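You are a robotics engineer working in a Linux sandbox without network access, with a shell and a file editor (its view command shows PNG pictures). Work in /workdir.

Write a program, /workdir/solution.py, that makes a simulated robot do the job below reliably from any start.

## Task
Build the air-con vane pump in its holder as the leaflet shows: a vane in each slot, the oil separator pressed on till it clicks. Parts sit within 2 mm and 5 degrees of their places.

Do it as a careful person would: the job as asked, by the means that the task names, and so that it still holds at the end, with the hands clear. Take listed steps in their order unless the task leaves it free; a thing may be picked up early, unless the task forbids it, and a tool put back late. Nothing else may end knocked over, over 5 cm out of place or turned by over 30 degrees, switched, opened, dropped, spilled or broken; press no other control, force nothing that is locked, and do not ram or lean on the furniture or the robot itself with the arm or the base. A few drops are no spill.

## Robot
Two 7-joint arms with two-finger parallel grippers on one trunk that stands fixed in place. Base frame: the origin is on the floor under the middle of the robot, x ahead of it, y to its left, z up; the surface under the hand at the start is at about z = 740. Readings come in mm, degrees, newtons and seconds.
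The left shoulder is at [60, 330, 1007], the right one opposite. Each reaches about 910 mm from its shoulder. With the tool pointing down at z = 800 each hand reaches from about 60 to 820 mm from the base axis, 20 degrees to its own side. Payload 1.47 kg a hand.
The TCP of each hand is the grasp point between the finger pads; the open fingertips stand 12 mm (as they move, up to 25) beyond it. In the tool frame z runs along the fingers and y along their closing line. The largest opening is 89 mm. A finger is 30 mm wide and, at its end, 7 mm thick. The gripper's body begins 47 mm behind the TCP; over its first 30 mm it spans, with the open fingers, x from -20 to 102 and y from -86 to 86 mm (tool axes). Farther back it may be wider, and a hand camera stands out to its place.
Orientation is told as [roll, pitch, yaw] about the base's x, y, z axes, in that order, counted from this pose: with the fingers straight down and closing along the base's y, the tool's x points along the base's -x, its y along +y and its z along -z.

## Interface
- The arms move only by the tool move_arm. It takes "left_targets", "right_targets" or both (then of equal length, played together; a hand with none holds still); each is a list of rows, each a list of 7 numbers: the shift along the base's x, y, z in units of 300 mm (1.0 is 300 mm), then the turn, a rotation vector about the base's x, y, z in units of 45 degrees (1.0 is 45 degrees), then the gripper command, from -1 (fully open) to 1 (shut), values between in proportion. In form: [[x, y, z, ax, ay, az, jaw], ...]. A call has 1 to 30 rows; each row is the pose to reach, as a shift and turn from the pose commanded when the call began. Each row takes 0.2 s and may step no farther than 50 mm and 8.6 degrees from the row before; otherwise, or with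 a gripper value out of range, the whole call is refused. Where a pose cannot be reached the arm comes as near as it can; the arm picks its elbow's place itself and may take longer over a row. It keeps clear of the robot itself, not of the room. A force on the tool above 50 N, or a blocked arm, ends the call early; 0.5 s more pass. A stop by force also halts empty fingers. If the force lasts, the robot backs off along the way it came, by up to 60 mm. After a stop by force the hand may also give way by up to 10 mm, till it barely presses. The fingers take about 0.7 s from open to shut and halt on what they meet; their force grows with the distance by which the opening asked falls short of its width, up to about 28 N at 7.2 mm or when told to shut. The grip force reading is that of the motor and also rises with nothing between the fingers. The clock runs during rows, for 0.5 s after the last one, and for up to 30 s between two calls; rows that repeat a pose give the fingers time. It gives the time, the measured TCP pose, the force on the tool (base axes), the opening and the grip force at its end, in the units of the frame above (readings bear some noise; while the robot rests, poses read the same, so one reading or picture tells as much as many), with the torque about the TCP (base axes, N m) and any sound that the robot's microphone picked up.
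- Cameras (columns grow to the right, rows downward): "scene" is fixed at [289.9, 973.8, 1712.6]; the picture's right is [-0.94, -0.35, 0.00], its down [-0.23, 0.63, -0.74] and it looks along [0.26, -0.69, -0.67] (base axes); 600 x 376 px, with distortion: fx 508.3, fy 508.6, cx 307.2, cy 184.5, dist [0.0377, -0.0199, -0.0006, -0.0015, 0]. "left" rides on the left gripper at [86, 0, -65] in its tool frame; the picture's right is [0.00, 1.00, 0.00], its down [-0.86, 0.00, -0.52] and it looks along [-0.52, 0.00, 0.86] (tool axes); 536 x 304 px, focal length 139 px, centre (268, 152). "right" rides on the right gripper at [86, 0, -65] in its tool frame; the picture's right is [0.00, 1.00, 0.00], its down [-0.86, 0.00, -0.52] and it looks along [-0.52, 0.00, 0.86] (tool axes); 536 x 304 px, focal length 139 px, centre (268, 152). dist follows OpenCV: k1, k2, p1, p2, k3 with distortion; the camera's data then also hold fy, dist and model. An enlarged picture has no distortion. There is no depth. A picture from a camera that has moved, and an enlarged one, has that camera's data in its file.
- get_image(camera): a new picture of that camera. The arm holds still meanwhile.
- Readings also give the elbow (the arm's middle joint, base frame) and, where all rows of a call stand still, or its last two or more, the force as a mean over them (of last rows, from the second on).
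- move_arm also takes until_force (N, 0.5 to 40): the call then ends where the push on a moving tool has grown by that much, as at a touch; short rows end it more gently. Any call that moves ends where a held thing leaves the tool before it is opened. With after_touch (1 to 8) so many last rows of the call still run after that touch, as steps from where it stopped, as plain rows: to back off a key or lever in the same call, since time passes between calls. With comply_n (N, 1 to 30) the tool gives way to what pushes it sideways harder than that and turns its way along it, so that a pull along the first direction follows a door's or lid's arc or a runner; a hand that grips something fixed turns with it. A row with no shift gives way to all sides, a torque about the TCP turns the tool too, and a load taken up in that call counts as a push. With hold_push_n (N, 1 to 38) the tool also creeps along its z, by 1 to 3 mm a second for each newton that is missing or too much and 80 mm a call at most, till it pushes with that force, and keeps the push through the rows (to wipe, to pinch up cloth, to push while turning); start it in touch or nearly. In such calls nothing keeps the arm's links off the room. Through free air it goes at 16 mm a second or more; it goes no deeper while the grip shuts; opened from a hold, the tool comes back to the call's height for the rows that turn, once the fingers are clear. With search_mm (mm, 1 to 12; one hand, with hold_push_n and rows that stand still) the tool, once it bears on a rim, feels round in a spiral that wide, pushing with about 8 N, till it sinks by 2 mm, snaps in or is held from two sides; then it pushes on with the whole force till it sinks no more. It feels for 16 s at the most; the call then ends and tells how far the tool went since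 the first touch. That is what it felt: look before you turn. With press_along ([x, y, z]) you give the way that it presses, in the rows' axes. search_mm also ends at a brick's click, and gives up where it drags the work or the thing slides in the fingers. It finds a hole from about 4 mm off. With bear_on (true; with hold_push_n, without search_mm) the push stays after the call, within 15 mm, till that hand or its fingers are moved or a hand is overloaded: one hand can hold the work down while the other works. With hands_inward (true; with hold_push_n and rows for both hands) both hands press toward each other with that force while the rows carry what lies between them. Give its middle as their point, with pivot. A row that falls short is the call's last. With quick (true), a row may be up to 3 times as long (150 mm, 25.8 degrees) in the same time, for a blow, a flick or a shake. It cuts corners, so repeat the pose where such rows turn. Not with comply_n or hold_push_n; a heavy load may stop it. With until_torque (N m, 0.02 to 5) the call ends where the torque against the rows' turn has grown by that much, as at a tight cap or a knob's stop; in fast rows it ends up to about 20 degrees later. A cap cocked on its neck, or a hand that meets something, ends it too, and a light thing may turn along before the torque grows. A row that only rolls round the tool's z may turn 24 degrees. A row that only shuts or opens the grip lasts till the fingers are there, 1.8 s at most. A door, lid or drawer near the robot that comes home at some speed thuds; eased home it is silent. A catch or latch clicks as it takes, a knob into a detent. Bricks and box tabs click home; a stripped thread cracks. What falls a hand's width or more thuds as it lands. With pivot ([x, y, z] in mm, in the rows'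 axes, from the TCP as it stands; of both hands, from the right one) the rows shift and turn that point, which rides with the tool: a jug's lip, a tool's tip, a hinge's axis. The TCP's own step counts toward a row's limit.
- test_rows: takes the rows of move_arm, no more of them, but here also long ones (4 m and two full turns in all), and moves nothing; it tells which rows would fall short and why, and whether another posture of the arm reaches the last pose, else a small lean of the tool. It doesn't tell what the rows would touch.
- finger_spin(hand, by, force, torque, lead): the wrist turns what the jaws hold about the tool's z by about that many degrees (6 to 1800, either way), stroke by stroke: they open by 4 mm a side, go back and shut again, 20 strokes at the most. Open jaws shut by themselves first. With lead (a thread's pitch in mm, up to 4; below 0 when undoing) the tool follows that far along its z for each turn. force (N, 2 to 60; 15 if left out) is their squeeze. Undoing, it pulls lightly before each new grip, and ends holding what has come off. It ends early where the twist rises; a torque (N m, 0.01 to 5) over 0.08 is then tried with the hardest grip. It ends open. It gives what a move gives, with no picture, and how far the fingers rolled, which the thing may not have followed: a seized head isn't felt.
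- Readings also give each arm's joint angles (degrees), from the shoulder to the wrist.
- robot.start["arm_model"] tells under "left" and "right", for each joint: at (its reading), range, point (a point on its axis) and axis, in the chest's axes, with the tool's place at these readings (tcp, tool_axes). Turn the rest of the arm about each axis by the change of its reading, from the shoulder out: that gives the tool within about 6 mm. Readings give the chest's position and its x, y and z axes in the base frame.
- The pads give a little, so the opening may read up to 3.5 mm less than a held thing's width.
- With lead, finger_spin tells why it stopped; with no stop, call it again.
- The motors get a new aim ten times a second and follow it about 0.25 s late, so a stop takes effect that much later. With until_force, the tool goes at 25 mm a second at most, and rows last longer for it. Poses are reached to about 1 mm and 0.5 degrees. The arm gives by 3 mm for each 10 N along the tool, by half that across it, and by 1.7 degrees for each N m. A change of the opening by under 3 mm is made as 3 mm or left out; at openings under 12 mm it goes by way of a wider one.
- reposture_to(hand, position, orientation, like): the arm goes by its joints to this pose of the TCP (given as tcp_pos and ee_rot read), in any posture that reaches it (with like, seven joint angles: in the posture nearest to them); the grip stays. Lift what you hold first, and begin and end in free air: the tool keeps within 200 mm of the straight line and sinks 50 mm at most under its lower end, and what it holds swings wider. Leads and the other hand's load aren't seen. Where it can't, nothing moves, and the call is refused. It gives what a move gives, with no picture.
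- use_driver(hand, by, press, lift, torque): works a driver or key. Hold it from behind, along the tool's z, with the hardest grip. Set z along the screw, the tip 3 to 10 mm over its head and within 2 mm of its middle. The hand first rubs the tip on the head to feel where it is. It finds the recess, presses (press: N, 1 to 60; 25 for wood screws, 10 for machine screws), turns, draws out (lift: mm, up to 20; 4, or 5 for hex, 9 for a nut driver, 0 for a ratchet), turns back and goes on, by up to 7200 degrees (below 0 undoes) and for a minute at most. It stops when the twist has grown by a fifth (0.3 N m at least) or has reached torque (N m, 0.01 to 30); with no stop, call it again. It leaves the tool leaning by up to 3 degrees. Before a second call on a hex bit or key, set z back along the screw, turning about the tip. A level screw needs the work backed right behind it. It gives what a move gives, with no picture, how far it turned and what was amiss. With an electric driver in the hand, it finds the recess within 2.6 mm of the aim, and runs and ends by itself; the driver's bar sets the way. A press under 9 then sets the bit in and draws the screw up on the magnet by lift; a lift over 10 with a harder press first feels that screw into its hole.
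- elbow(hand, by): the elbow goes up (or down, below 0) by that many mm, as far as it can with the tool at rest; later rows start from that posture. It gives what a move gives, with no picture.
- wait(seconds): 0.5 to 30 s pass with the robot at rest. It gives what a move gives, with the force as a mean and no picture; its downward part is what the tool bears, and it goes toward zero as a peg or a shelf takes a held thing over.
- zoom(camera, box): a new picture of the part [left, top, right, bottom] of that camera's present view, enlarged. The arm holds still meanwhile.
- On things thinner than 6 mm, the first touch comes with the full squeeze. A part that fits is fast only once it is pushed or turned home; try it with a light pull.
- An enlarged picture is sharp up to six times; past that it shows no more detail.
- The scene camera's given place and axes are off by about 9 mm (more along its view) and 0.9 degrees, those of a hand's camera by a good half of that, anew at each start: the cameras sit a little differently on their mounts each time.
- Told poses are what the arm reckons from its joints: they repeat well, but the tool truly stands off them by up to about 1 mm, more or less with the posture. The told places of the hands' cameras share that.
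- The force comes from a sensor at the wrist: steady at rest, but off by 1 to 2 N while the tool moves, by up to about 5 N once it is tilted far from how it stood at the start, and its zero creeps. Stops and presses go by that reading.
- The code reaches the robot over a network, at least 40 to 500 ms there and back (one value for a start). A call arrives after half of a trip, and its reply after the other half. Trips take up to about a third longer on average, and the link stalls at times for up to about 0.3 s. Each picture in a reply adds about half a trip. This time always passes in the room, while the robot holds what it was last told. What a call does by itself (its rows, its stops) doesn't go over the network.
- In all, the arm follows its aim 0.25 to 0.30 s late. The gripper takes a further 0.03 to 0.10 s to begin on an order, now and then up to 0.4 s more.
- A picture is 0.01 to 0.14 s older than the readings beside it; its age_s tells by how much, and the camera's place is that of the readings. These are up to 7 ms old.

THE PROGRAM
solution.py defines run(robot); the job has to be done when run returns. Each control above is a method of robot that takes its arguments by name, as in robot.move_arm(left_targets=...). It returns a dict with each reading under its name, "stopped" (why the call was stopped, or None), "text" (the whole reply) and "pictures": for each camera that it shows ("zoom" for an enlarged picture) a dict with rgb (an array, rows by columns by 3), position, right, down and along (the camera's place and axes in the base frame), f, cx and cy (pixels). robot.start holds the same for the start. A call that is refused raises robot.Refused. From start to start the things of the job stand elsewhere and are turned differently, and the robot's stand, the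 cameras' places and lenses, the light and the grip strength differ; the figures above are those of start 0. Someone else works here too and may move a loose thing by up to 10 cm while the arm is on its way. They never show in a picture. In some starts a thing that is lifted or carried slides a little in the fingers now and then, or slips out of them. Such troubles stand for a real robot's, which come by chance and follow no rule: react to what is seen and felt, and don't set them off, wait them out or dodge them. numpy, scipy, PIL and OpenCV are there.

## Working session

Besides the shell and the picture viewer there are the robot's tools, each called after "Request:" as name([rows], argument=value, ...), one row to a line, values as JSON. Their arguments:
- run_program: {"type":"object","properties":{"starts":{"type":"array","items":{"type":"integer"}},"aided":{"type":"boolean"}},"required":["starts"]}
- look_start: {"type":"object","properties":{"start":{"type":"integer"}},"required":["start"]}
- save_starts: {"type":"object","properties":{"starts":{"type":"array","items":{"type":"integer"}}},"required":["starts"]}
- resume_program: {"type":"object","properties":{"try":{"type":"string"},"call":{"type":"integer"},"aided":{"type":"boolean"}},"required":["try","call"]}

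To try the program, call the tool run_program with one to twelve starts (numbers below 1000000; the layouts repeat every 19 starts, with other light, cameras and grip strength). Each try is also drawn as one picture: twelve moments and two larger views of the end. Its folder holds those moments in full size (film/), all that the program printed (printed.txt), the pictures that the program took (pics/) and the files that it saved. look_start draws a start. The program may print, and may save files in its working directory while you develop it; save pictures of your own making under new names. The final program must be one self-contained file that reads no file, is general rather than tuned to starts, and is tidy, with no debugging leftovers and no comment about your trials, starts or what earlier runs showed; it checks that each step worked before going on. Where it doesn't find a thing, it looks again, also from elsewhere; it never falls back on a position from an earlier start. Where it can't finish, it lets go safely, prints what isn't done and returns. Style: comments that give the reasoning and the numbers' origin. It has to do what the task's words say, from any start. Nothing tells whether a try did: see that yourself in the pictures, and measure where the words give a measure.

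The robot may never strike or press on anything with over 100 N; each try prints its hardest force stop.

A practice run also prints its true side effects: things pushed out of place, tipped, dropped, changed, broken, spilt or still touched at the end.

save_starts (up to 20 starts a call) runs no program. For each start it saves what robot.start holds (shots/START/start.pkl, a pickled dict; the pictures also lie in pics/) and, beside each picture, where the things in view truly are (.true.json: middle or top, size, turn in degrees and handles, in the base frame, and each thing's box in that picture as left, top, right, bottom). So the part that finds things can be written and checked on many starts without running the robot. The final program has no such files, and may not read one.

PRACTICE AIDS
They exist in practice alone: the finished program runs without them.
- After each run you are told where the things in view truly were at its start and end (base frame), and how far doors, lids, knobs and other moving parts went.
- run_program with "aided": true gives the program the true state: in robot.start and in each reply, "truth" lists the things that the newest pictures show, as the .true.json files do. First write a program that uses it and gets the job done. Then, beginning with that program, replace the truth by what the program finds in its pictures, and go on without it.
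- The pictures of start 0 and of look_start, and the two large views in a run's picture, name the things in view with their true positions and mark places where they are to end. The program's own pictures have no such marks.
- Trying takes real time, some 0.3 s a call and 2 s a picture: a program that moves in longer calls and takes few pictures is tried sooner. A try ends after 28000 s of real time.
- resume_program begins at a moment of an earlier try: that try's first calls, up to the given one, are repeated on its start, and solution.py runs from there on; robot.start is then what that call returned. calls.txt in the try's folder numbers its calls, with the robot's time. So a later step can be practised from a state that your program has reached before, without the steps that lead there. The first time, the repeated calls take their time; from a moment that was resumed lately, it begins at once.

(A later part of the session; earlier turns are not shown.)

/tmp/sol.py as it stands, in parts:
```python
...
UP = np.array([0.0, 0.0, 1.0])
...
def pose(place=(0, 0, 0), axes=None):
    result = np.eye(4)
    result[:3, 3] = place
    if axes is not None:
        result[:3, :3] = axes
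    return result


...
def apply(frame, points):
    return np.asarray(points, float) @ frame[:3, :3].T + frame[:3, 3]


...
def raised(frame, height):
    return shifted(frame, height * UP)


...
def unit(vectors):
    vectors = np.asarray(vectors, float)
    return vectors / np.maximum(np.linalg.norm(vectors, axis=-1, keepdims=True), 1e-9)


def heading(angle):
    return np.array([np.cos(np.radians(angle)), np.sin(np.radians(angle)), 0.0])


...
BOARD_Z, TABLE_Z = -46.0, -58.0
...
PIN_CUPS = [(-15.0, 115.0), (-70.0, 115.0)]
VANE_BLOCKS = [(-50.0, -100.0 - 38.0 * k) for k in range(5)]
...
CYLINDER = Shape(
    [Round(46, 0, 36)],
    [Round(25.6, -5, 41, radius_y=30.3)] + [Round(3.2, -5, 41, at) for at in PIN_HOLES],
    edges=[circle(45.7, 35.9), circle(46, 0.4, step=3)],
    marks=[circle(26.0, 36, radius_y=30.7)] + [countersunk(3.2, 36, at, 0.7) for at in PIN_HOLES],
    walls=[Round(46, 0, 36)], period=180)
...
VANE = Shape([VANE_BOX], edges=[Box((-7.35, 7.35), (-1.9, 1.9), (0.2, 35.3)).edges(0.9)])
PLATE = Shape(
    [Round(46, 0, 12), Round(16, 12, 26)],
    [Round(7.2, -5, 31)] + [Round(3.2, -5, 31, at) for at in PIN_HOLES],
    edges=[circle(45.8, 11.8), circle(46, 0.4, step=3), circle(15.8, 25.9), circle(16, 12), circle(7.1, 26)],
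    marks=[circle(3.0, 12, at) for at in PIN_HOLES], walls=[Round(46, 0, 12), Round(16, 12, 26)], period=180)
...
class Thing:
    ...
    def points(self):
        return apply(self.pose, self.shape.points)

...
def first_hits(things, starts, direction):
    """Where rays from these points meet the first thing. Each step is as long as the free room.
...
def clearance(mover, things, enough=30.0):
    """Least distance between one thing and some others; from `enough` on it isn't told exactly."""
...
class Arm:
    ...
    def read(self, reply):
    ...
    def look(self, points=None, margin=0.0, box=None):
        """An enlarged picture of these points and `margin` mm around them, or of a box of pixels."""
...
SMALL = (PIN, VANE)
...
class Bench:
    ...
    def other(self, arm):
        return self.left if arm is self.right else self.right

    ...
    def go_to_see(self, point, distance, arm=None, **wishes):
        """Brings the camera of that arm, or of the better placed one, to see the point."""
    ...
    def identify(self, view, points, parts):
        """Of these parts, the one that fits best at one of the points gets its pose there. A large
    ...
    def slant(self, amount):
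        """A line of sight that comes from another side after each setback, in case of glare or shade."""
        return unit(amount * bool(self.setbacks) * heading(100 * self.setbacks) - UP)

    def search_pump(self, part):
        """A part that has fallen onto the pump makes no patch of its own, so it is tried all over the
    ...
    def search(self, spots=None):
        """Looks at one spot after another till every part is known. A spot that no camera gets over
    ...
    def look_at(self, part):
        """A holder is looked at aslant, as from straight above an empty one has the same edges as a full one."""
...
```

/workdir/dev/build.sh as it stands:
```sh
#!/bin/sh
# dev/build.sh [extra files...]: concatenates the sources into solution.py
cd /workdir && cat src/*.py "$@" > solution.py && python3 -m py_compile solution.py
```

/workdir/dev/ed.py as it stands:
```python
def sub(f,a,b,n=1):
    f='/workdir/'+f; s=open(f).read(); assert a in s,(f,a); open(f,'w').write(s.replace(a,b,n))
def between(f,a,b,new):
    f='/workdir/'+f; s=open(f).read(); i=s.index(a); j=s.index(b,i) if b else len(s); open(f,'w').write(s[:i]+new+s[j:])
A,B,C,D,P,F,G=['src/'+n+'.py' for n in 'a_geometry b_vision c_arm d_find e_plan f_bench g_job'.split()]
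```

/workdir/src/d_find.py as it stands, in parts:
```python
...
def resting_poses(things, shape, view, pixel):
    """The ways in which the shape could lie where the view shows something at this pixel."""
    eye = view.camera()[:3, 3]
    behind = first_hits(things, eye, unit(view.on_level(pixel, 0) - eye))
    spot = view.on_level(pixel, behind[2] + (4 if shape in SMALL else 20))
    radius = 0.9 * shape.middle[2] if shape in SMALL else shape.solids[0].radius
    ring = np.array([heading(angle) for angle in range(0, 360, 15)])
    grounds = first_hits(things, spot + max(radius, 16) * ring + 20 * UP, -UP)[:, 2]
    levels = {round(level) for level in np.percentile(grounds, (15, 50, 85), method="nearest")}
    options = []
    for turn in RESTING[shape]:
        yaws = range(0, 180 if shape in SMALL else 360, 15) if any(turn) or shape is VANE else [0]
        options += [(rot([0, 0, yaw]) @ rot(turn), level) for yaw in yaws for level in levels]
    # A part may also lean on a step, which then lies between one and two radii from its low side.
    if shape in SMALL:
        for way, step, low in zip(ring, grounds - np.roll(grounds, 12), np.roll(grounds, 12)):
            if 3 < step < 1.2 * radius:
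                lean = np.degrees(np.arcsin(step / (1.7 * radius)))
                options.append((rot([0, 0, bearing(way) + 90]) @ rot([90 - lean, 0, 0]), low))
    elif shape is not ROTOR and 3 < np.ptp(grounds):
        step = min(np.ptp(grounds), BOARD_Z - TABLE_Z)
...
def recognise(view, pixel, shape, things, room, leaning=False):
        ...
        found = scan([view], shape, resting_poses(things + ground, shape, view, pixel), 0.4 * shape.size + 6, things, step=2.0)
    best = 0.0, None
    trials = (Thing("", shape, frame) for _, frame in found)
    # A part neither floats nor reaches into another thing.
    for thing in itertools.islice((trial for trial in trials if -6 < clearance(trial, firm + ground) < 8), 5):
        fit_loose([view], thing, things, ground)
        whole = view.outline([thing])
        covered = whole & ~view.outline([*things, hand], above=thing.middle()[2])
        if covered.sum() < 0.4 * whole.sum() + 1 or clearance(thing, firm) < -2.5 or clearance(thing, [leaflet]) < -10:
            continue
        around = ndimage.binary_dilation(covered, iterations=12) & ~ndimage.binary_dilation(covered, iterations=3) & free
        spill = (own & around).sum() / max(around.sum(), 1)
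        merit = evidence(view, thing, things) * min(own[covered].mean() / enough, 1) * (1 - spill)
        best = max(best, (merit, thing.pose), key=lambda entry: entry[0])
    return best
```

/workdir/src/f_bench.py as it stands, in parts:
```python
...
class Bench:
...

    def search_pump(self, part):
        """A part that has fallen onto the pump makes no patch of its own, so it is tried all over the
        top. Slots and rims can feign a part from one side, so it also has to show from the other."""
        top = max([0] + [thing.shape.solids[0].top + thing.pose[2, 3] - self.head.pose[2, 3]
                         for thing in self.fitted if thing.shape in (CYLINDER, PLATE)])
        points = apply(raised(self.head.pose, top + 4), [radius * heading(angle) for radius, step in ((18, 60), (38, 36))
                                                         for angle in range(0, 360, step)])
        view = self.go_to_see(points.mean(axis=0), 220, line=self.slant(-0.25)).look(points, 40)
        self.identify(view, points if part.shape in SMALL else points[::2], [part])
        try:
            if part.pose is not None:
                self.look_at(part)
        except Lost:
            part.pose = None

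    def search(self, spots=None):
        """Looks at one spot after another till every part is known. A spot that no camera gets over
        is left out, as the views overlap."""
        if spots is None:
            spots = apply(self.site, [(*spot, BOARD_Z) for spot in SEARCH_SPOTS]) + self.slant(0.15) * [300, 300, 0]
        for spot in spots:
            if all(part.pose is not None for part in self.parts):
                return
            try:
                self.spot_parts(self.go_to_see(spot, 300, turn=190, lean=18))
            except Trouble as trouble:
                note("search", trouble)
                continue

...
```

```bash
cd /workdir && cat src/b_vision.py; cat dev/t132.py dev/lost.py dev/t127.py dev/stress2.py dev/dbg.py
```

```text
# ------------------------------------------------------------------------------------------------
# Measuring poses in pictures
# ------------------------------------------------------------------------------------------------

# A hand camera's nominal place on the tool; its true place is measured at the start.
NOMINAL_MOUNT = pose([86.3, 0, -64.6], rot([0, -31.15, 0]) @ rot([0, 0, 90]))
PICTURE, FOCAL = np.array([536.0, 304.0]), 138.8
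# Nothing but the camera's own housing is nearer to it than this.
OWN_HOUSING = 45.0
# Where something may stand in a line of sight: counted from the thing seen, and from the camera,
# whose own fingers reach out to 140 mm.
NEAR_THING, NEAR_CAMERA = np.cumsum(np.minimum(0.9 * 1.13 ** np.arange(52), 3.0)), np.arange(70, 140, 4.0)

# ln(R/G) and ln(G/B) of the things in view, counted from grey; shade hardly changes them.
GREY, BRASS, WOOD, RED = range(4)
COLOURS = np.array([[0.0, 0.0], [0.15, 0.53], [0.13, 0.245], [0.555, 0.145]], np.float32)


def tints(rgb):
    tone = np.log(cv2.GaussianBlur(rgb.astype(np.float32), (0, 0), 0.8) + 8)
    return tone[..., :2] - tone[..., 1:]


class View:
    """A picture of a hand camera, with the tool's pose and opening at that moment."""

    def __init__(self, picture, arm):
        self.rgb, self.f = picture["rgb"], picture["f"]
        self.centre = np.array([picture["cx"], picture["cy"]]) - 0.5
        self.arm, self.gap = arm, arm.gap
        # The camera's axes are told more finely than the tool's angles.
        axes = Rotation.from_matrix(np.c_[picture["right"], picture["down"], picture["along"]])
        self.tool = pose(arm.tool[:3, 3], axes.as_matrix() @ NOMINAL_MOUNT[:3, :3].T)
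        # On a log scale an edge is as strong in the shade as in the light.
        self.tone = np.log(cv2.GaussianBlur(self.rgb.astype(np.float32), (0, 0), 0.7) + 25)
        self.slopes = [cv2.Sobel(self.tone, cv2.CV_32F, *order) / 8 for order in ((1, 0), (0, 1))]
        self.grain = max(float(np.median(np.linalg.norm(self.slopes[0], axis=2))), 0.006)
        self.edge_maps = {}

    def camera(self):
        return self.tool @ self.arm.mount

    def pixels(self, seen):
        """Columns and rows of points that are given in the camera's frame."""
        return self.centre + self.f * seen[..., :2] / np.maximum(seen[..., 2:], 1.0)

    def project(self, points):
        return self.pixels(apply(inverse(self.camera()), points))

    def on_level(self, pixels, height):
        """Where the rays through these pixels meet a level plane."""
        camera, slopes = self.camera(), (np.asarray(pixels, float) - self.centre) / self.f
        rays = np.concatenate([slopes, np.ones_like(slopes[..., :1])], axis=-1) @ camera[:3, :3].T
        return camera[:3, 3] + rays * (height - camera[2, 3]) / np.minimum(rays[..., 2:], -0.05)

    def outline(self, things, above=0.0):
        """Mask of the pixels that these things cover with what they have above that height."""
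        mask = np.zeros(self.rgb.shape[:2], np.uint8)
        for thing in things:
            for solid in thing.shape.solids:
                points = apply(thing.pose, solid.edges(3)[:, :3])
                seen = apply(inverse(self.camera()), np.maximum(points, [-np.inf, -np.inf, above]))
                pixels = self.pixels(seen[seen[:, 2] > OWN_HOUSING])
                if len(pixels) and points[:, 2].max() > above:
                    cv2.fillConvexPoly(mask, cv2.convexHull(np.round(pixels).astype(np.int32)), 1)
        return mask > 0

    def colours(self):
        """For each pixel the nearest of the COLOURS."""
        tint = tints(self.rgb) - self.arm.cast
        return np.linalg.norm(tint[:, :, None] - COLOURS, axis=3).argmin(axis=2)

    def specks(self, size):
        """Mask of the pixels that differ by over 14 % from most others in a square of that size.
        It shows a pin, which mirrors the board's red, and a vane that is seen end on."""
        ground = np.log(cv2.medianBlur(self.rgb, size) + 25.0)
        return np.abs(self.tone - ground).max(axis=2) > 0.14

    def inside(self, pixels, border=4):
        return ((pixels > border) & (pixels < PICTURE - 1 - border)).all(axis=-1)

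    def edge_map(self, tolerance):
        """For eight directions: whether an edge of that direction lies near each pixel."""
        if tolerance not in self.edge_maps:
            across = [heading(22.5 * k) for k in range(8)]
            slope = np.array([np.linalg.norm(self.slopes[0] * n[0] + self.slopes[1] * n[1], axis=2)
                              for n in across], np.float32)
            strength = slope ** 2 / (slope ** 2 + (5 * self.grain) ** 2) * (slope / (slope.max(axis=0) + 1e-6)) ** 6
            self.edge_maps[tolerance] = ndimage.gaussian_filter(
                ndimage.maximum_filter(strength, (1, tolerance, tolerance)), (0, tolerance / 3, tolerance / 3))
        return self.edge_maps[tolerance]

    def edge_strength(self, pixels, normals):
        """From 0 to 1: the steepest slope along each normal, within 2 pixels."""
        line = (pixels[:, None] + np.arange(-2, 2.1, 0.5)[:, None] * normals[:, None]).astype(np.float32)
        slope = sum(cv2.remap(self.slopes[k], line[..., 0], line[..., 1], cv2.INTER_LINEAR) * normals[:, None, k, None]
                    for k in (0, 1))
        slope = np.linalg.norm(slope, axis=2).max(axis=1)
        return slope ** 2 / (slope ** 2 + (4 * self.grain) ** 2)

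    def nearest_edges(self, pixels, normals, reach):
        """Looks along each normal for the picture's edge: how far off it is, and how clear."""
        steps = np.arange(-reach - 2, reach + 2.01, 0.5)
        line = pixels[:, None] + steps[None, :, None] * normals[:, None]
        along = normals[:, None, ::-1] * [1, -1]
        profile = 0
        for aside in (-1.5, 0, 1.5):
            where = (line + aside * along).astype(np.float32)
            profile = profile + cv2.remap(self.tone, where[..., 0], where[..., 1], cv2.INTER_LINEAR,
                                          borderMode=cv2.BORDER_REPLICATE)
        slope = np.linalg.norm(ndimage.gaussian_filter1d(profile, 1.2, axis=1, order=1), axis=2) * 2 / 3
        clear = slope ** 2 / (slope ** 2 + (4 * self.grain) ** 2)
        peak = np.zeros(slope.shape, bool)
        peak[:, 3:-3] = (slope[:, 3:-3] >= slope[:, 2:-4]) & (slope[:, 3:-3] > slope[:, 4:-2])
        merit = peak * clear * slope ** 0.3 * np.exp(-0.5 * (steps / reach) ** 2)
        row, best = np.arange(len(pixels)), np.clip(merit.argmax(axis=1), 1, len(steps) - 2)
        before, at, after = (slope[row, best + k] for k in (-1, 0, 1))
        offset = steps[best] + np.clip(0.25 * (before - after) / np.minimum(before - 2 * at + after, -1e-9), -0.5, 0.5)
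        return offset, peak[row, best] * clear[row, best]


def between_fingers(views):
    """The point midway between the open fingers, in the camera's frame. Their outer edges stand dark
    52 mm to either side and 15 mm toward the camera. Over several views the background evens out."""
    ticks, edges = np.arange(-5, 5, 0.05), []
    for side in (-1, 1):
        points, profile = [[[15, side * 52 + tick, z] for tick in ticks] for z in range(-4, 9)], 0
        for view in views:
            where = view.project(apply(view.tool, points)).astype(np.float32)
            profile = profile + cv2.remap(view.tone, where[..., 0], where[..., 1], cv2.INTER_LINEAR).mean(axis=(0, 2))
        edges.append(ticks[np.argmax(side * ndimage.gaussian_filter1d(profile, 4, order=1))])
    return apply(inverse(views[0].arm.mount), [15, np.mean(edges), 2])


def hidden(eye, points, things):
    """Which of the points can't be seen from the eye: each ray is walked through the solids."""
    result = np.zeros(len(points), bool)
    if not len(points):
        return result
    far = np.linalg.norm(eye - points, axis=1)[:, None]
    steps = np.c_[np.tile(NEAR_THING, (len(points), 1)), np.maximum(far - NEAR_CAMERA, NEAR_THING[-1])]
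    rays = points[:, None] + unit(eye - points)[:, None] * steps[..., None]
    rays[steps > far - OWN_HOUSING] = 1e4
    for thing in things:
        near = (np.linalg.norm(rays - thing.middle(), axis=2) < thing.shape.size + 2) & ~result[:, None]
        if near.any():
            result[np.nonzero(near)[0][thing.distance(rays[near]) < -0.3]] = True
    return result


def visible_edges(view, thing, others=(), kind="all", most=700):
    """The thing's edges, in its own frame, that the view should show."""
    eye = view.camera()[:3, 3]
    edges = thing.shape.edges(apply(inverse(thing.pose), eye), kind)
    edges = edges[::1 + len(edges) // most]
    edges = edges[view.inside(view.project(apply(thing.pose, edges[:, :3])))]
    blockers = [thing, gripper(view.tool, view.gap), *(other for other in others if other is not thing)]
    return edges[~hidden(eye, apply(thing.pose, edges[:, :3]), blockers)]


def edge_normals(view, seen_from, edges):
    pixels = view.pixels(apply(seen_from, edges[:, :3]))
    along = unit(view.pixels(apply(seen_from, edges[:, :3] + 0.1 * edges[:, 3:])) - pixels)
    return pixels, along[:, ::-1] * [1, -1]


def edge_score(view, frame, edges, shifts, tolerance):
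    """For each shift of the frame: the sum of the picture's edge strength along these edges."""
    if not len(edges):
        return np.zeros(len(shifts))
    normals = edge_normals(view, inverse(view.camera()) @ frame, edges)[1]
    direction = np.round(np.degrees(np.arctan2(normals[:, 1], normals[:, 0])) / 22.5).astype(int) % 8
    pixels = view.project(apply(frame, edges[:, :3])[None] + shifts[:, None])
    column, row = np.moveaxis(np.clip(np.round(pixels), 0, PICTURE - 1).astype(int), -1, 0)
    return (view.edge_map(tolerance)[direction, row, column] * view.inside(pixels)).sum(axis=1)


def scan(views, shape, frames, span, others=(), kind="plain", step=1.5, plane=((1, 0, 0), (0, 1, 0))):
    """Slides each frame over a square, level unless another plane is given. Gives (score, best
    place) for each, best first."""
    ticks = np.arange(-(span // step), span // step + 1) * step
    shifts = np.array(list(itertools.product(ticks, ticks))) @ np.array(plane, float)
    found = []
    for frame in frames:
        total, count = np.zeros(len(shifts)), 0
        for view in views:
            edges = visible_edges(view, Thing("", shape, frame), others, kind, most=300)
            scale = view.f / length(apply(frame, shape.middle) - view.camera()[:3, 3])
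            total += edge_score(view, frame, edges, shifts, 1 + 2 * max(1, int(round(0.6 * step * scale))))
            count += len(edges)
        found.append((total.max() / (count + 10), shifted(frame, shifts[total.argmax()])))
    return sorted(found, key=lambda entry: -entry[0])


def best_turn(views, shape, frame, others=()):
    """The frame, turned about its z till the shape's marks lie on edges."""
    if not shape.period:
        return frame
    turns = [frame @ spun(angle) for angle in np.arange(0, shape.period, 2.5)]
    return scan(views, shape, turns, 0, others, "marks", step=1.0)[0][1]


def fit_edges(terms, sigma, reaches):
    """Least squares on the distances between model edges and picture edges.

    Each term is (view, edges, function from the unknowns to the model's pose in the camera's
    frame). The unknowns start at 0 and are expected within sigma. The search for edges narrows
    by `reaches` (pixels). Gives the unknowns and the share of the edges that the pictures confirm."""
    sigma = np.array(sigma, float)
    x, free = np.zeros(len(sigma)), np.nonzero(sigma)[0]
    terms = [term for term in terms if len(term[1]) > 5]
    if not terms:
        return x, 0.0
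    for reach in reaches:
        found = []
        for view, edges, place in terms:
            pixels, normals = edge_normals(view, place(x), edges)
            offset, clear = view.nearest_edges(pixels, normals, reach)
            found.append((pixels + offset[:, None] * normals, normals, clear * view.inside(pixels)))
        clear = np.concatenate([entry[2] for entry in found])

        def misses(values):
            return np.concatenate([((view.pixels(apply(place(values), edges[:, :3])) - goal) * normals).sum(axis=1)
                                   for (view, edges, place), (goal, normals, _) in zip(terms, found)])

        miss = misses(x)
        slopes = np.zeros((len(miss), len(free)))
        for column, index in enumerate(free):
            slopes[:, column] = (misses(x + 0.01 * np.eye(len(x))[index]) - miss) / 0.01
        for _ in range(4):
            # Neighbouring samples err alike, so each counts only in part against the expectation.
            weight = 0.3 * clear / (1 + (miss / (0.4 * reach)) ** 2) ** 2
            step = -np.linalg.solve(slopes.T @ (slopes * weight[:, None]) + np.diag(sigma[free] ** -2),
                                    slopes.T @ (weight * miss) + x[free] / sigma[free] ** 2)
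            x[free] += step
            miss = miss + slopes @ step
    return x, float(np.mean(clear * (np.abs(miss) < 1.0)))


def refine(views, things, sigma, others=(), reaches=(6, 4, 3, 2, 1.5, 1.5), axes=None, pivot=None):
    """Moves the things, as one body, onto their edges. sigma holds three shifts and three turns,
    along `axes` (the base's unless given) and about the pivot (the first thing's middle unless
    given). Gives the first thing's new pose and the confirmed share."""
    first, axes = things[0], np.eye(3) if axes is None else axes

    def moved(x):
        return nudged(first.pose, np.r_[axes @ x[:3], axes @ x[3:]], first.shape.middle if pivot is None else pivot)

    terms = []
    for view, thing in itertools.product(views, things):
        edges = visible_edges(view, thing, {*others, *things})
        edges = moved_edges(inverse(first.pose) @ thing.pose, edges)
        terms.append((view, edges, lambda x, to_camera=inverse(view.camera()): to_camera @ moved(x)))
    x, share = fit_edges(terms, sigma, reaches)
    return moved(x), share


def confirmed(view, frame, edges, reach=2):
    """The share of these edges that the picture shows within `reach` pixels of where they should be."""
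    if not len(edges):
        return 0.0
    pixels, normals = edge_normals(view, inverse(view.camera()) @ frame, edges)
    offset, clear = view.nearest_edges(pixels, normals, reach)
    return float(np.mean(clear * (np.abs(offset) < reach)))


def agreement(views, thing, others):
    """How well the views bear out the thing's pose, from 0 to 1. A bright face blooms by about
    2 pixels, so edges that are only near count by half."""
    return np.mean([confirmed(view, thing.pose, visible_edges(view, thing, others), reach)
                    for view in views for reach in (1, 3)])
exec(open('/workdir/dev/lost.py').read().split("if __name__")[0])
ims=[]
def tr(run,i,ki,pts,shape=VANE):
    L,site,room=load(run);v=view(L,i);things=known(L,ki,0)
    for p in pts:
        m,f=recognise(v,v.project(np.array(p,float)),shape,things,room)
        if f is not None:
            t=Thing('',shape,f);print(run,i,p,round(m,2),t.middle(),round(tilt_of(f)),'agree',round(agreement([v],t,things),2),'ev',round(evidence(v,t,things),2))
    ims.append(draw(v,[Thing('',shape,f)] if f is not None else [],1,things))
tr('031_start139',90,90,[(547,-67,766),(547,-105,766),(547,-86,766)])
tr('031_start144',105,112,[(597,-136,766),(597,-174,766),(597,-155,766)])
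tr('031_start139',114,114,[(776,209.7,780)])
L,site,room=load('031_start139')
ims+= [L[i]['pic']['rgb'] for i in (114,115,116)]
mont(ims,'/workdir/dev/a.png',3,1)
"""offline: wide views of searches with the things known then"""
exec(open('/workdir/dev/off.py').read())
import re,time
def load(run):
    d=glob.glob(f'/workdir/runs/{run}*')[0];L=pickle.load(open(d+'/log.pkl','rb'));txt=open(d+'/log.txt').read()
    head=np.array(re.findall(r'\[(.*?)\]',re.findall(r'mount right.*',txt)[0])[2].split(),float)
    yaw=float(re.search(r'row \[.*?\] (\S+)',txt)[1])
    site=pose(head,rot([0,0,yaw]))
    room=[Thing(n,s,site) for n,s in (('leaflet',LEAFLET),('board',BOARD),('table',TABLE))]
    return L,site,room
def view(L,i):
    v=mkview(L[i]);v.arm.cast=L[i]['cast'];return v
def known(L,i,k=-1):
    return [Thing(n,globals()[n],p) for n,p in L[i]['fits'][k]['others']]
def wides(L,a,b): return [i for i in range(a,b+1) if abs(L[i]['pic']['f']-209)<2]
CASES={'021_start97':(30,202,PIN,(596,176,779)),'021_start88':(31,103,PIN,(595.5,126.3,779)),
       '021_start83':(116,203,VANE,(574,-276,770)),'021_start96':(103,198,VANE,(682,6,770)),'021_start98':(78,110,VANE,(623,39,836))}
def specks(v,size=11,k=0.14):
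    tone=(v.tone*40).astype(np.uint8)
    c=np.abs(v.tone-cv2.medianBlur(np.clip((v.tone-3)*90,0,255).astype(np.uint8),size)/90-3).max(axis=2)
    return c
if __name__=='__main__':
    ims=[]
    for run,(a,b,shape,p) in CASES.items():
        L,site,room=load(run);things=known(L,a,1)
        for i in wides(L,a,b)[:4]:
            v=view(L,i);c=specks(v)
            kn=ndimage.binary_dilation(v.outline([*things,room[0],gripper(v.tool,v.gap)]),iterations=3)
            im=np.dstack([np.clip(c*600,0,255)]*3).astype(np.uint8);im[kn]=im[kn]//3+[0,0,60]
            im[(c>0.14)&~kn]=[255,0,0]
            cv2.circle(im,tuple(v.project(np.array(p,float)).astype(int)),18,(0,255,0),1)
            cv2.putText(im,f'{run[-2:]}:{i} {v.grain:.3f}',(4,16),0,.55,(255,255,0),2);ims.append(im)
    mont(ims,'/workdir/dev/a.png',4,0.8)
exec(open('/workdir/dev/lost.py').read().split("if __name__")[0])
exec(open('/workdir/dev/plans.py').read().split("if __name__")[0].split("\n",1)[1])
DEBUG=True
def rec(run,i,shape,p):
    L,site,room=load(run);v=view(L,i);things=[t for t in known(L,i,0) if not(t.shape is shape and t.shape not in SMALL)]
    m,f=recognise(v,v.project(np.array(p,float)),shape,things,room,True)
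    print(run,i,m,None if f is None else (apply(f,shape.middle),tilt_of(f)));return f
def setup(s,name,frame):
    j=job(s%19);part=j.vanes[name] if isinstance(name,int) else getattr(j,name)
    for p in j.parts:
        if p is part: break
        p.pose=j.place_of(p);j.fitted.append(p)
    part.pose=frame;return j,part
def show(j,part):
    pl=j.planner(part);t0=time.time()
    if tilt_of(part.pose)<(35 if part.shape in SIDE_GRIPS else 70): a=pl.for_upright(j.goals(part)) or pl.for_upright([part.pose])
    else: a=pl.for_lying()
    print('  plan',a and (a.arm.side,round(180-tilt_of(part.pose@a.grasp)),a.grasp[:3,3],a.width),round(time.time()-t0))
    if a is None:
        d=pl.for_dragging();print('  drag',d and (d[0].side,180-tilt_of(d[1]),d[2]),round(time.time()-t0))
if __name__=='__main__':
    show(*setup(122,4,pose([648,-120,752])@spun(147)))
    show(*setup(142,'cylinder',rec('029_start142',59,CYLINDER,(697.58,214.58,780))))
    show(*setup(125,'rotor',pose([654.9,51.8,798])))
    for i,p in ((73,(764,158.5,780)),(76,(760.4,151.7,780)),(82,(762.5,142.6,780))):
        f=rec('029_start97',i,ROTOR,p)
    show(*setup(97,'rotor',f))


# ======== stress harness: drops parts early in the carry (never in the final program) ========
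_S = {}
_put = Job.put
def _sput(self, arm, doubt):
    if not _S:
        rng = np.random.default_rng(int(self.robot.start['pictures']['scene']['rgb'].sum()) % 100000)
        _S.update(rng=rng, drop={self.pins[rng.integers(2)], *rng.choice(self.vanes, 3, replace=False),
                                 *rng.choice([self.cylinder, self.rotor, self.plate, self.separator], 2, replace=False)})
    part, rng = arm.held, _S['rng']
    if part in _S['drop']:
        _S['drop'].discard(part)
        plan = self.plan_held(arm)
        hover = raised(plan.goal, PLACES[part.shape][1] + 29) @ plan.grasp
        start = raised(arm.aim, max(-self.headroom(arm, arm.aim), 0))
        rise = start[2, 3] - arm.aim[2, 3]
        far = rng.uniform(0.3 * rise, rise + min(110, 0.55 * length((hover[:3, 3] - start[:3, 3])[:2])))
        if far < rise:
            arm.straight(raised(arm.aim, far)); onward = UP
        else:
            onward = unit((hover[:3, 3] - start[:3, 3]) * [1, 1, 0])
            way = arm.sweep(start, hover)
            tool = min(way, key=lambda t: abs(length((t[:3, 3] - start[:3, 3])[:2]) - (far - rise) + 15))
            self.travel(arm, raised(tool, max(-self.headroom(arm, tool), 0)))
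        note("DROP", part.name, far - rise, apply(inverse(self.site), part.pose[:3, 3]))
        arm.jaw = 1 - 2 * min(arm.width + 8, WIDEST) / WIDEST
        arm.play([shifted(arm.aim, k * 12 * onward) for k in range(0, 4)])
        arm.open_to(opening(arm.width)); arm.open_to(0)
        arm.check_grip()
    return _put(self, arm, doubt)
Job.put = _sput


# ======== debug hooks (never in the final program) ========
import pickle as _pk, time as _tm, sys as _sys, os as _os
np.set_printoptions(precision=2, suppress=True, linewidth=220)
_LOG = []
_F = open('log.txt', 'w')
_J = open('joints.txt', 'w')
_T = [0.0, 0]
def _fmt(w):
    if isinstance(w, (float, np.floating)): return f'{w:.2f}'
    if isinstance(w, tuple): return '(' + ' '.join(_fmt(x) for x in w) + ')'
    return str(w).replace('\n', ' | ')
def note(*words):
    print(f'[{_T[0]:.0f}s c{_T[1]} v{len(_LOG) - 1}]', *[_fmt(w) for w in words], file=_F, flush=True)
_vi = View.__init__
def _vinit(s, picture, arm):
    _vi(s, picture, arm); s.idx = len(_LOG)
    _LOG.append(dict(pic=picture, side=arm.side, tool=arm.tool, gap=arm.gap, mount=arm.mount, cast=arm.cast, fits=[], call=_T[1]))
View.__init__ = _vinit
_rf = refine
_NAMES = {v: k for k, v in list(globals().items()) if isinstance(v, Shape)}
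def refine(views, things, sigma, others=(), **k):
    before = [(_NAMES.get(t.shape), t.pose) for t in things]
    fr, sh = _rf(views, things, sigma, others, **k)
    for v in views:
        _LOG[v.idx]['tool2'] = v.tool
        _LOG[v.idx]['fits'].append(dict(before=before, after=fr, share=sh, others=[(_NAMES.get(t.shape), t.pose) for t in others if t not in things and t.shape in _NAMES]))
    return fr, sh
class _Rob:
    def __init__(s, r): s.r = r; s.start = r.start; s.Refused = r.Refused
    def __getattr__(s, n):
        f = getattr(s.r, n)
        def call(**k):
            rep = f(**k); _T[1] += 1; _T[0] = rep.get('time', _T[0])
            if 'right_elbow' in rep:
                _ELB.append(rep['right_elbow'][1])
                print(_T[1], n, *[np.round(rep[f'{a}_{b}']).astype(int).tolist() for a in ('left', 'right') for b in ('tcp_pos', 'joint angles', 'elbow')], file=_J, flush=True)
            if n != 'zoom':
                extra = [l for l in rep['text'].split('\n') if not l.startswith(('left_', 'right_', 'time', 'chest', 'stops so far'))]
                extra = [l for l in extra if 'joints allow a turn' not in l and 'changed by as much' not in l]
                if ''.join(extra).strip(): note('   #', n, ' '.join(extra)[:260])
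            if 'truth' in rep and n == 'zoom': _TRUTH.append((len(_LOG), rep['truth']))
            return rep
        return call
_ELB = []; _TRUTH = []
_run = run
def run(robot):
    t0 = _tm.process_time()
    try:
        _run(_Rob(robot))
    except Exception:
        import traceback; note(traceback.format_exc()); print(traceback.format_exc()[-160:])
    finally:
        note('end; cpu', _tm.process_time() - t0, 'elbow min y', min(_ELB))
        _pk.dump(_LOG, open('log.pkl', 'wb')); _pk.dump(_TRUTH, open('truth.pkl', 'wb'))
```

```bash
cd /workdir && cp -r src src_v7 && cat > /tmp/e1.py <<'EOF'
exec(open('/workdir/dev/ed.py').read())
sub(D,'''    levels = {round(level) for level in np.percentile(grounds, (15, 50, 85), method="nearest")}
''','''    levels = {round(level) for level in np.percentile(grounds, (15, 50, 85), method="nearest")}
    if shape in SMALL:
        # These can also come to rest on top of a holder.
        levels.add(round(first_hits(things, spot + 6 * ring + 20 * UP, -UP)[:, 2].max()))
''')
sub(D,'''        if covered.sum() < 0.4 * whole.sum() + 1 or clearance(thing, firm) < -2.5 or clearance(thing, [leaflet]) < -10:
            continue
''','''        if covered.sum() < 0.4 * whole.sum() + 1 or clearance(thing, firm) < -2.5:
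            continue
        # A large part may lean on the leaflet; the leaflet's printed lines can feign a small one.
        if clearance(thing, [leaflet]) < (5 if shape in SMALL else -10):
            continue
''')
between(F,'    def search_pump(self, part):','    def search(self, spots=None):','''    def hideouts(self, part):
        """Groups of points at which a part would make no patch of its own: all over the pump's top
        and, for a small one, over the holders."""
        top = max([0] + [thing.shape.solids[0].top + thing.pose[2, 3] - self.head.pose[2, 3]
                         for thing in self.fitted if thing.shape in (CYLINDER, PLATE)])
        pump = apply(raised(self.head.pose, top + 4), [radius * heading(angle) for radius, step in ((18, 60), (38, 36))
                                                       for angle in range(0, 360, step)])
        if part.shape not in SMALL:
            return [pump[::2]]
        spots = VANE_BLOCKS if part.shape is VANE else PIN_CUPS
        row = apply(self.site, [(*spot, BOARD_Z + 14) for spot in np.linspace(spots[0], spots[-1], 2 * len(spots) - 1)])
        ends = [row[0] + 15 * unit(row[0] - row[1]), *row, row[-1] + 15 * unit(row[-1] - row[-2])]
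        return [pump, np.array(ends[:6]), np.array(ends[5:])][:2 + (len(ends) > 6)]

    def search_over(self, part, points):
        """Tries the part at each of the points. Slots and rims can feign a part from one side, so it
        also has to show from the other."""
        view = self.go_to_see(points.mean(axis=0), 220, line=self.slant(-0.25)).look(points, 35)
        self.identify(view, points, [part])
        try:
            if part.pose is not None:
                self.look_at(part)
        except Lost:
            part.pose = None

''')
EOF
python3 /tmp/e1.py && dev/build.sh && cat dev/off.py && time python3 dev/t132.py
```

```text
"""offline helpers"""
import glob,json,pickle,sys,numpy as np,cv2
sys.path.insert(0,'/workdir/dev')
from mont import mont
np.set_printoptions(precision=2,suppress=True,linewidth=200)
src=''.join(open(f).read() for f in sorted(glob.glob('/workdir/src/*.py')))
open('/tmp/sol.py','w').write(src)
exec(compile(src,'/tmp/sol.py','exec'))
class FA: pass
def mkview(e,mount=None):
    a=FA();a.gap=e['gap'];a.tool=e['tool'] if 'tool' in e else pose(e['p'],e['R']);a.mount=mount if mount is not None else e.get('mount',NOMINAL_MOUNT);a.side=e['side']
    return View(e['pic'],a)
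def truth(start):
    T={}
    for f in glob.glob(f'/workdir/shots/{start%19}/pics/*.true.json'):
        for t in json.load(open(f))['things']: T[t['name']]=t
    return T
HEADS={1:(697,90),4:(697,90)}
def head_of(start):
    T=truth(start)
    if 'compressor front head' in T: return np.array(T['compressor front head']['centre'][:2])
    return np.array(HEADS[start%19],float)
def draw(view,things,k=2,others=(),img=None):
    im=cv2.resize(view.rgb if img is None else img,None,fx=k,fy=k,interpolation=cv2.INTER_CUBIC)
    for t in things:
        e=visible_edges(view,t,[o for o in [*things,*others] if o is not t])
        for p in view.project(apply(t.pose,e[:,:3])):
            cv2.circle(im,tuple(np.round((p+.5)*k*16-8).astype(int)),12,(0,255,0),-1,cv2.LINE_AA,4)
    return im
031_start139 90 (547, -67, 766) 0.19 [540.56 -68.47 779.64] 0 agree 0.59 ev 0.31
031_start139 90 (547, -105, 766) 0.01 [ 547.03 -117.06  769.44] 90 agree 0.45 ev 0.32
031_start139 90 (547, -86, 766) 0.83 [551.34 -81.93 769.45] 90 agree 0.83 ev 0.83
031_start144 105 (597, -136, 766) 0.2 [ 603.09 -142.92  769.85] 90 agree 0.4 ev 0.22
031_start144 105 (597, -174, 766) 0.69 [ 597.22 -162.83  769.88] 90 agree 0.74 ev 0.74
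031_start144 105 (597, -155, 766) 0.95 [ 597.12 -159.32  769.91] 90 agree 0.95 ev 0.95
real	0m25.066s
user	0m24.711s
sys	0m0.217s
```

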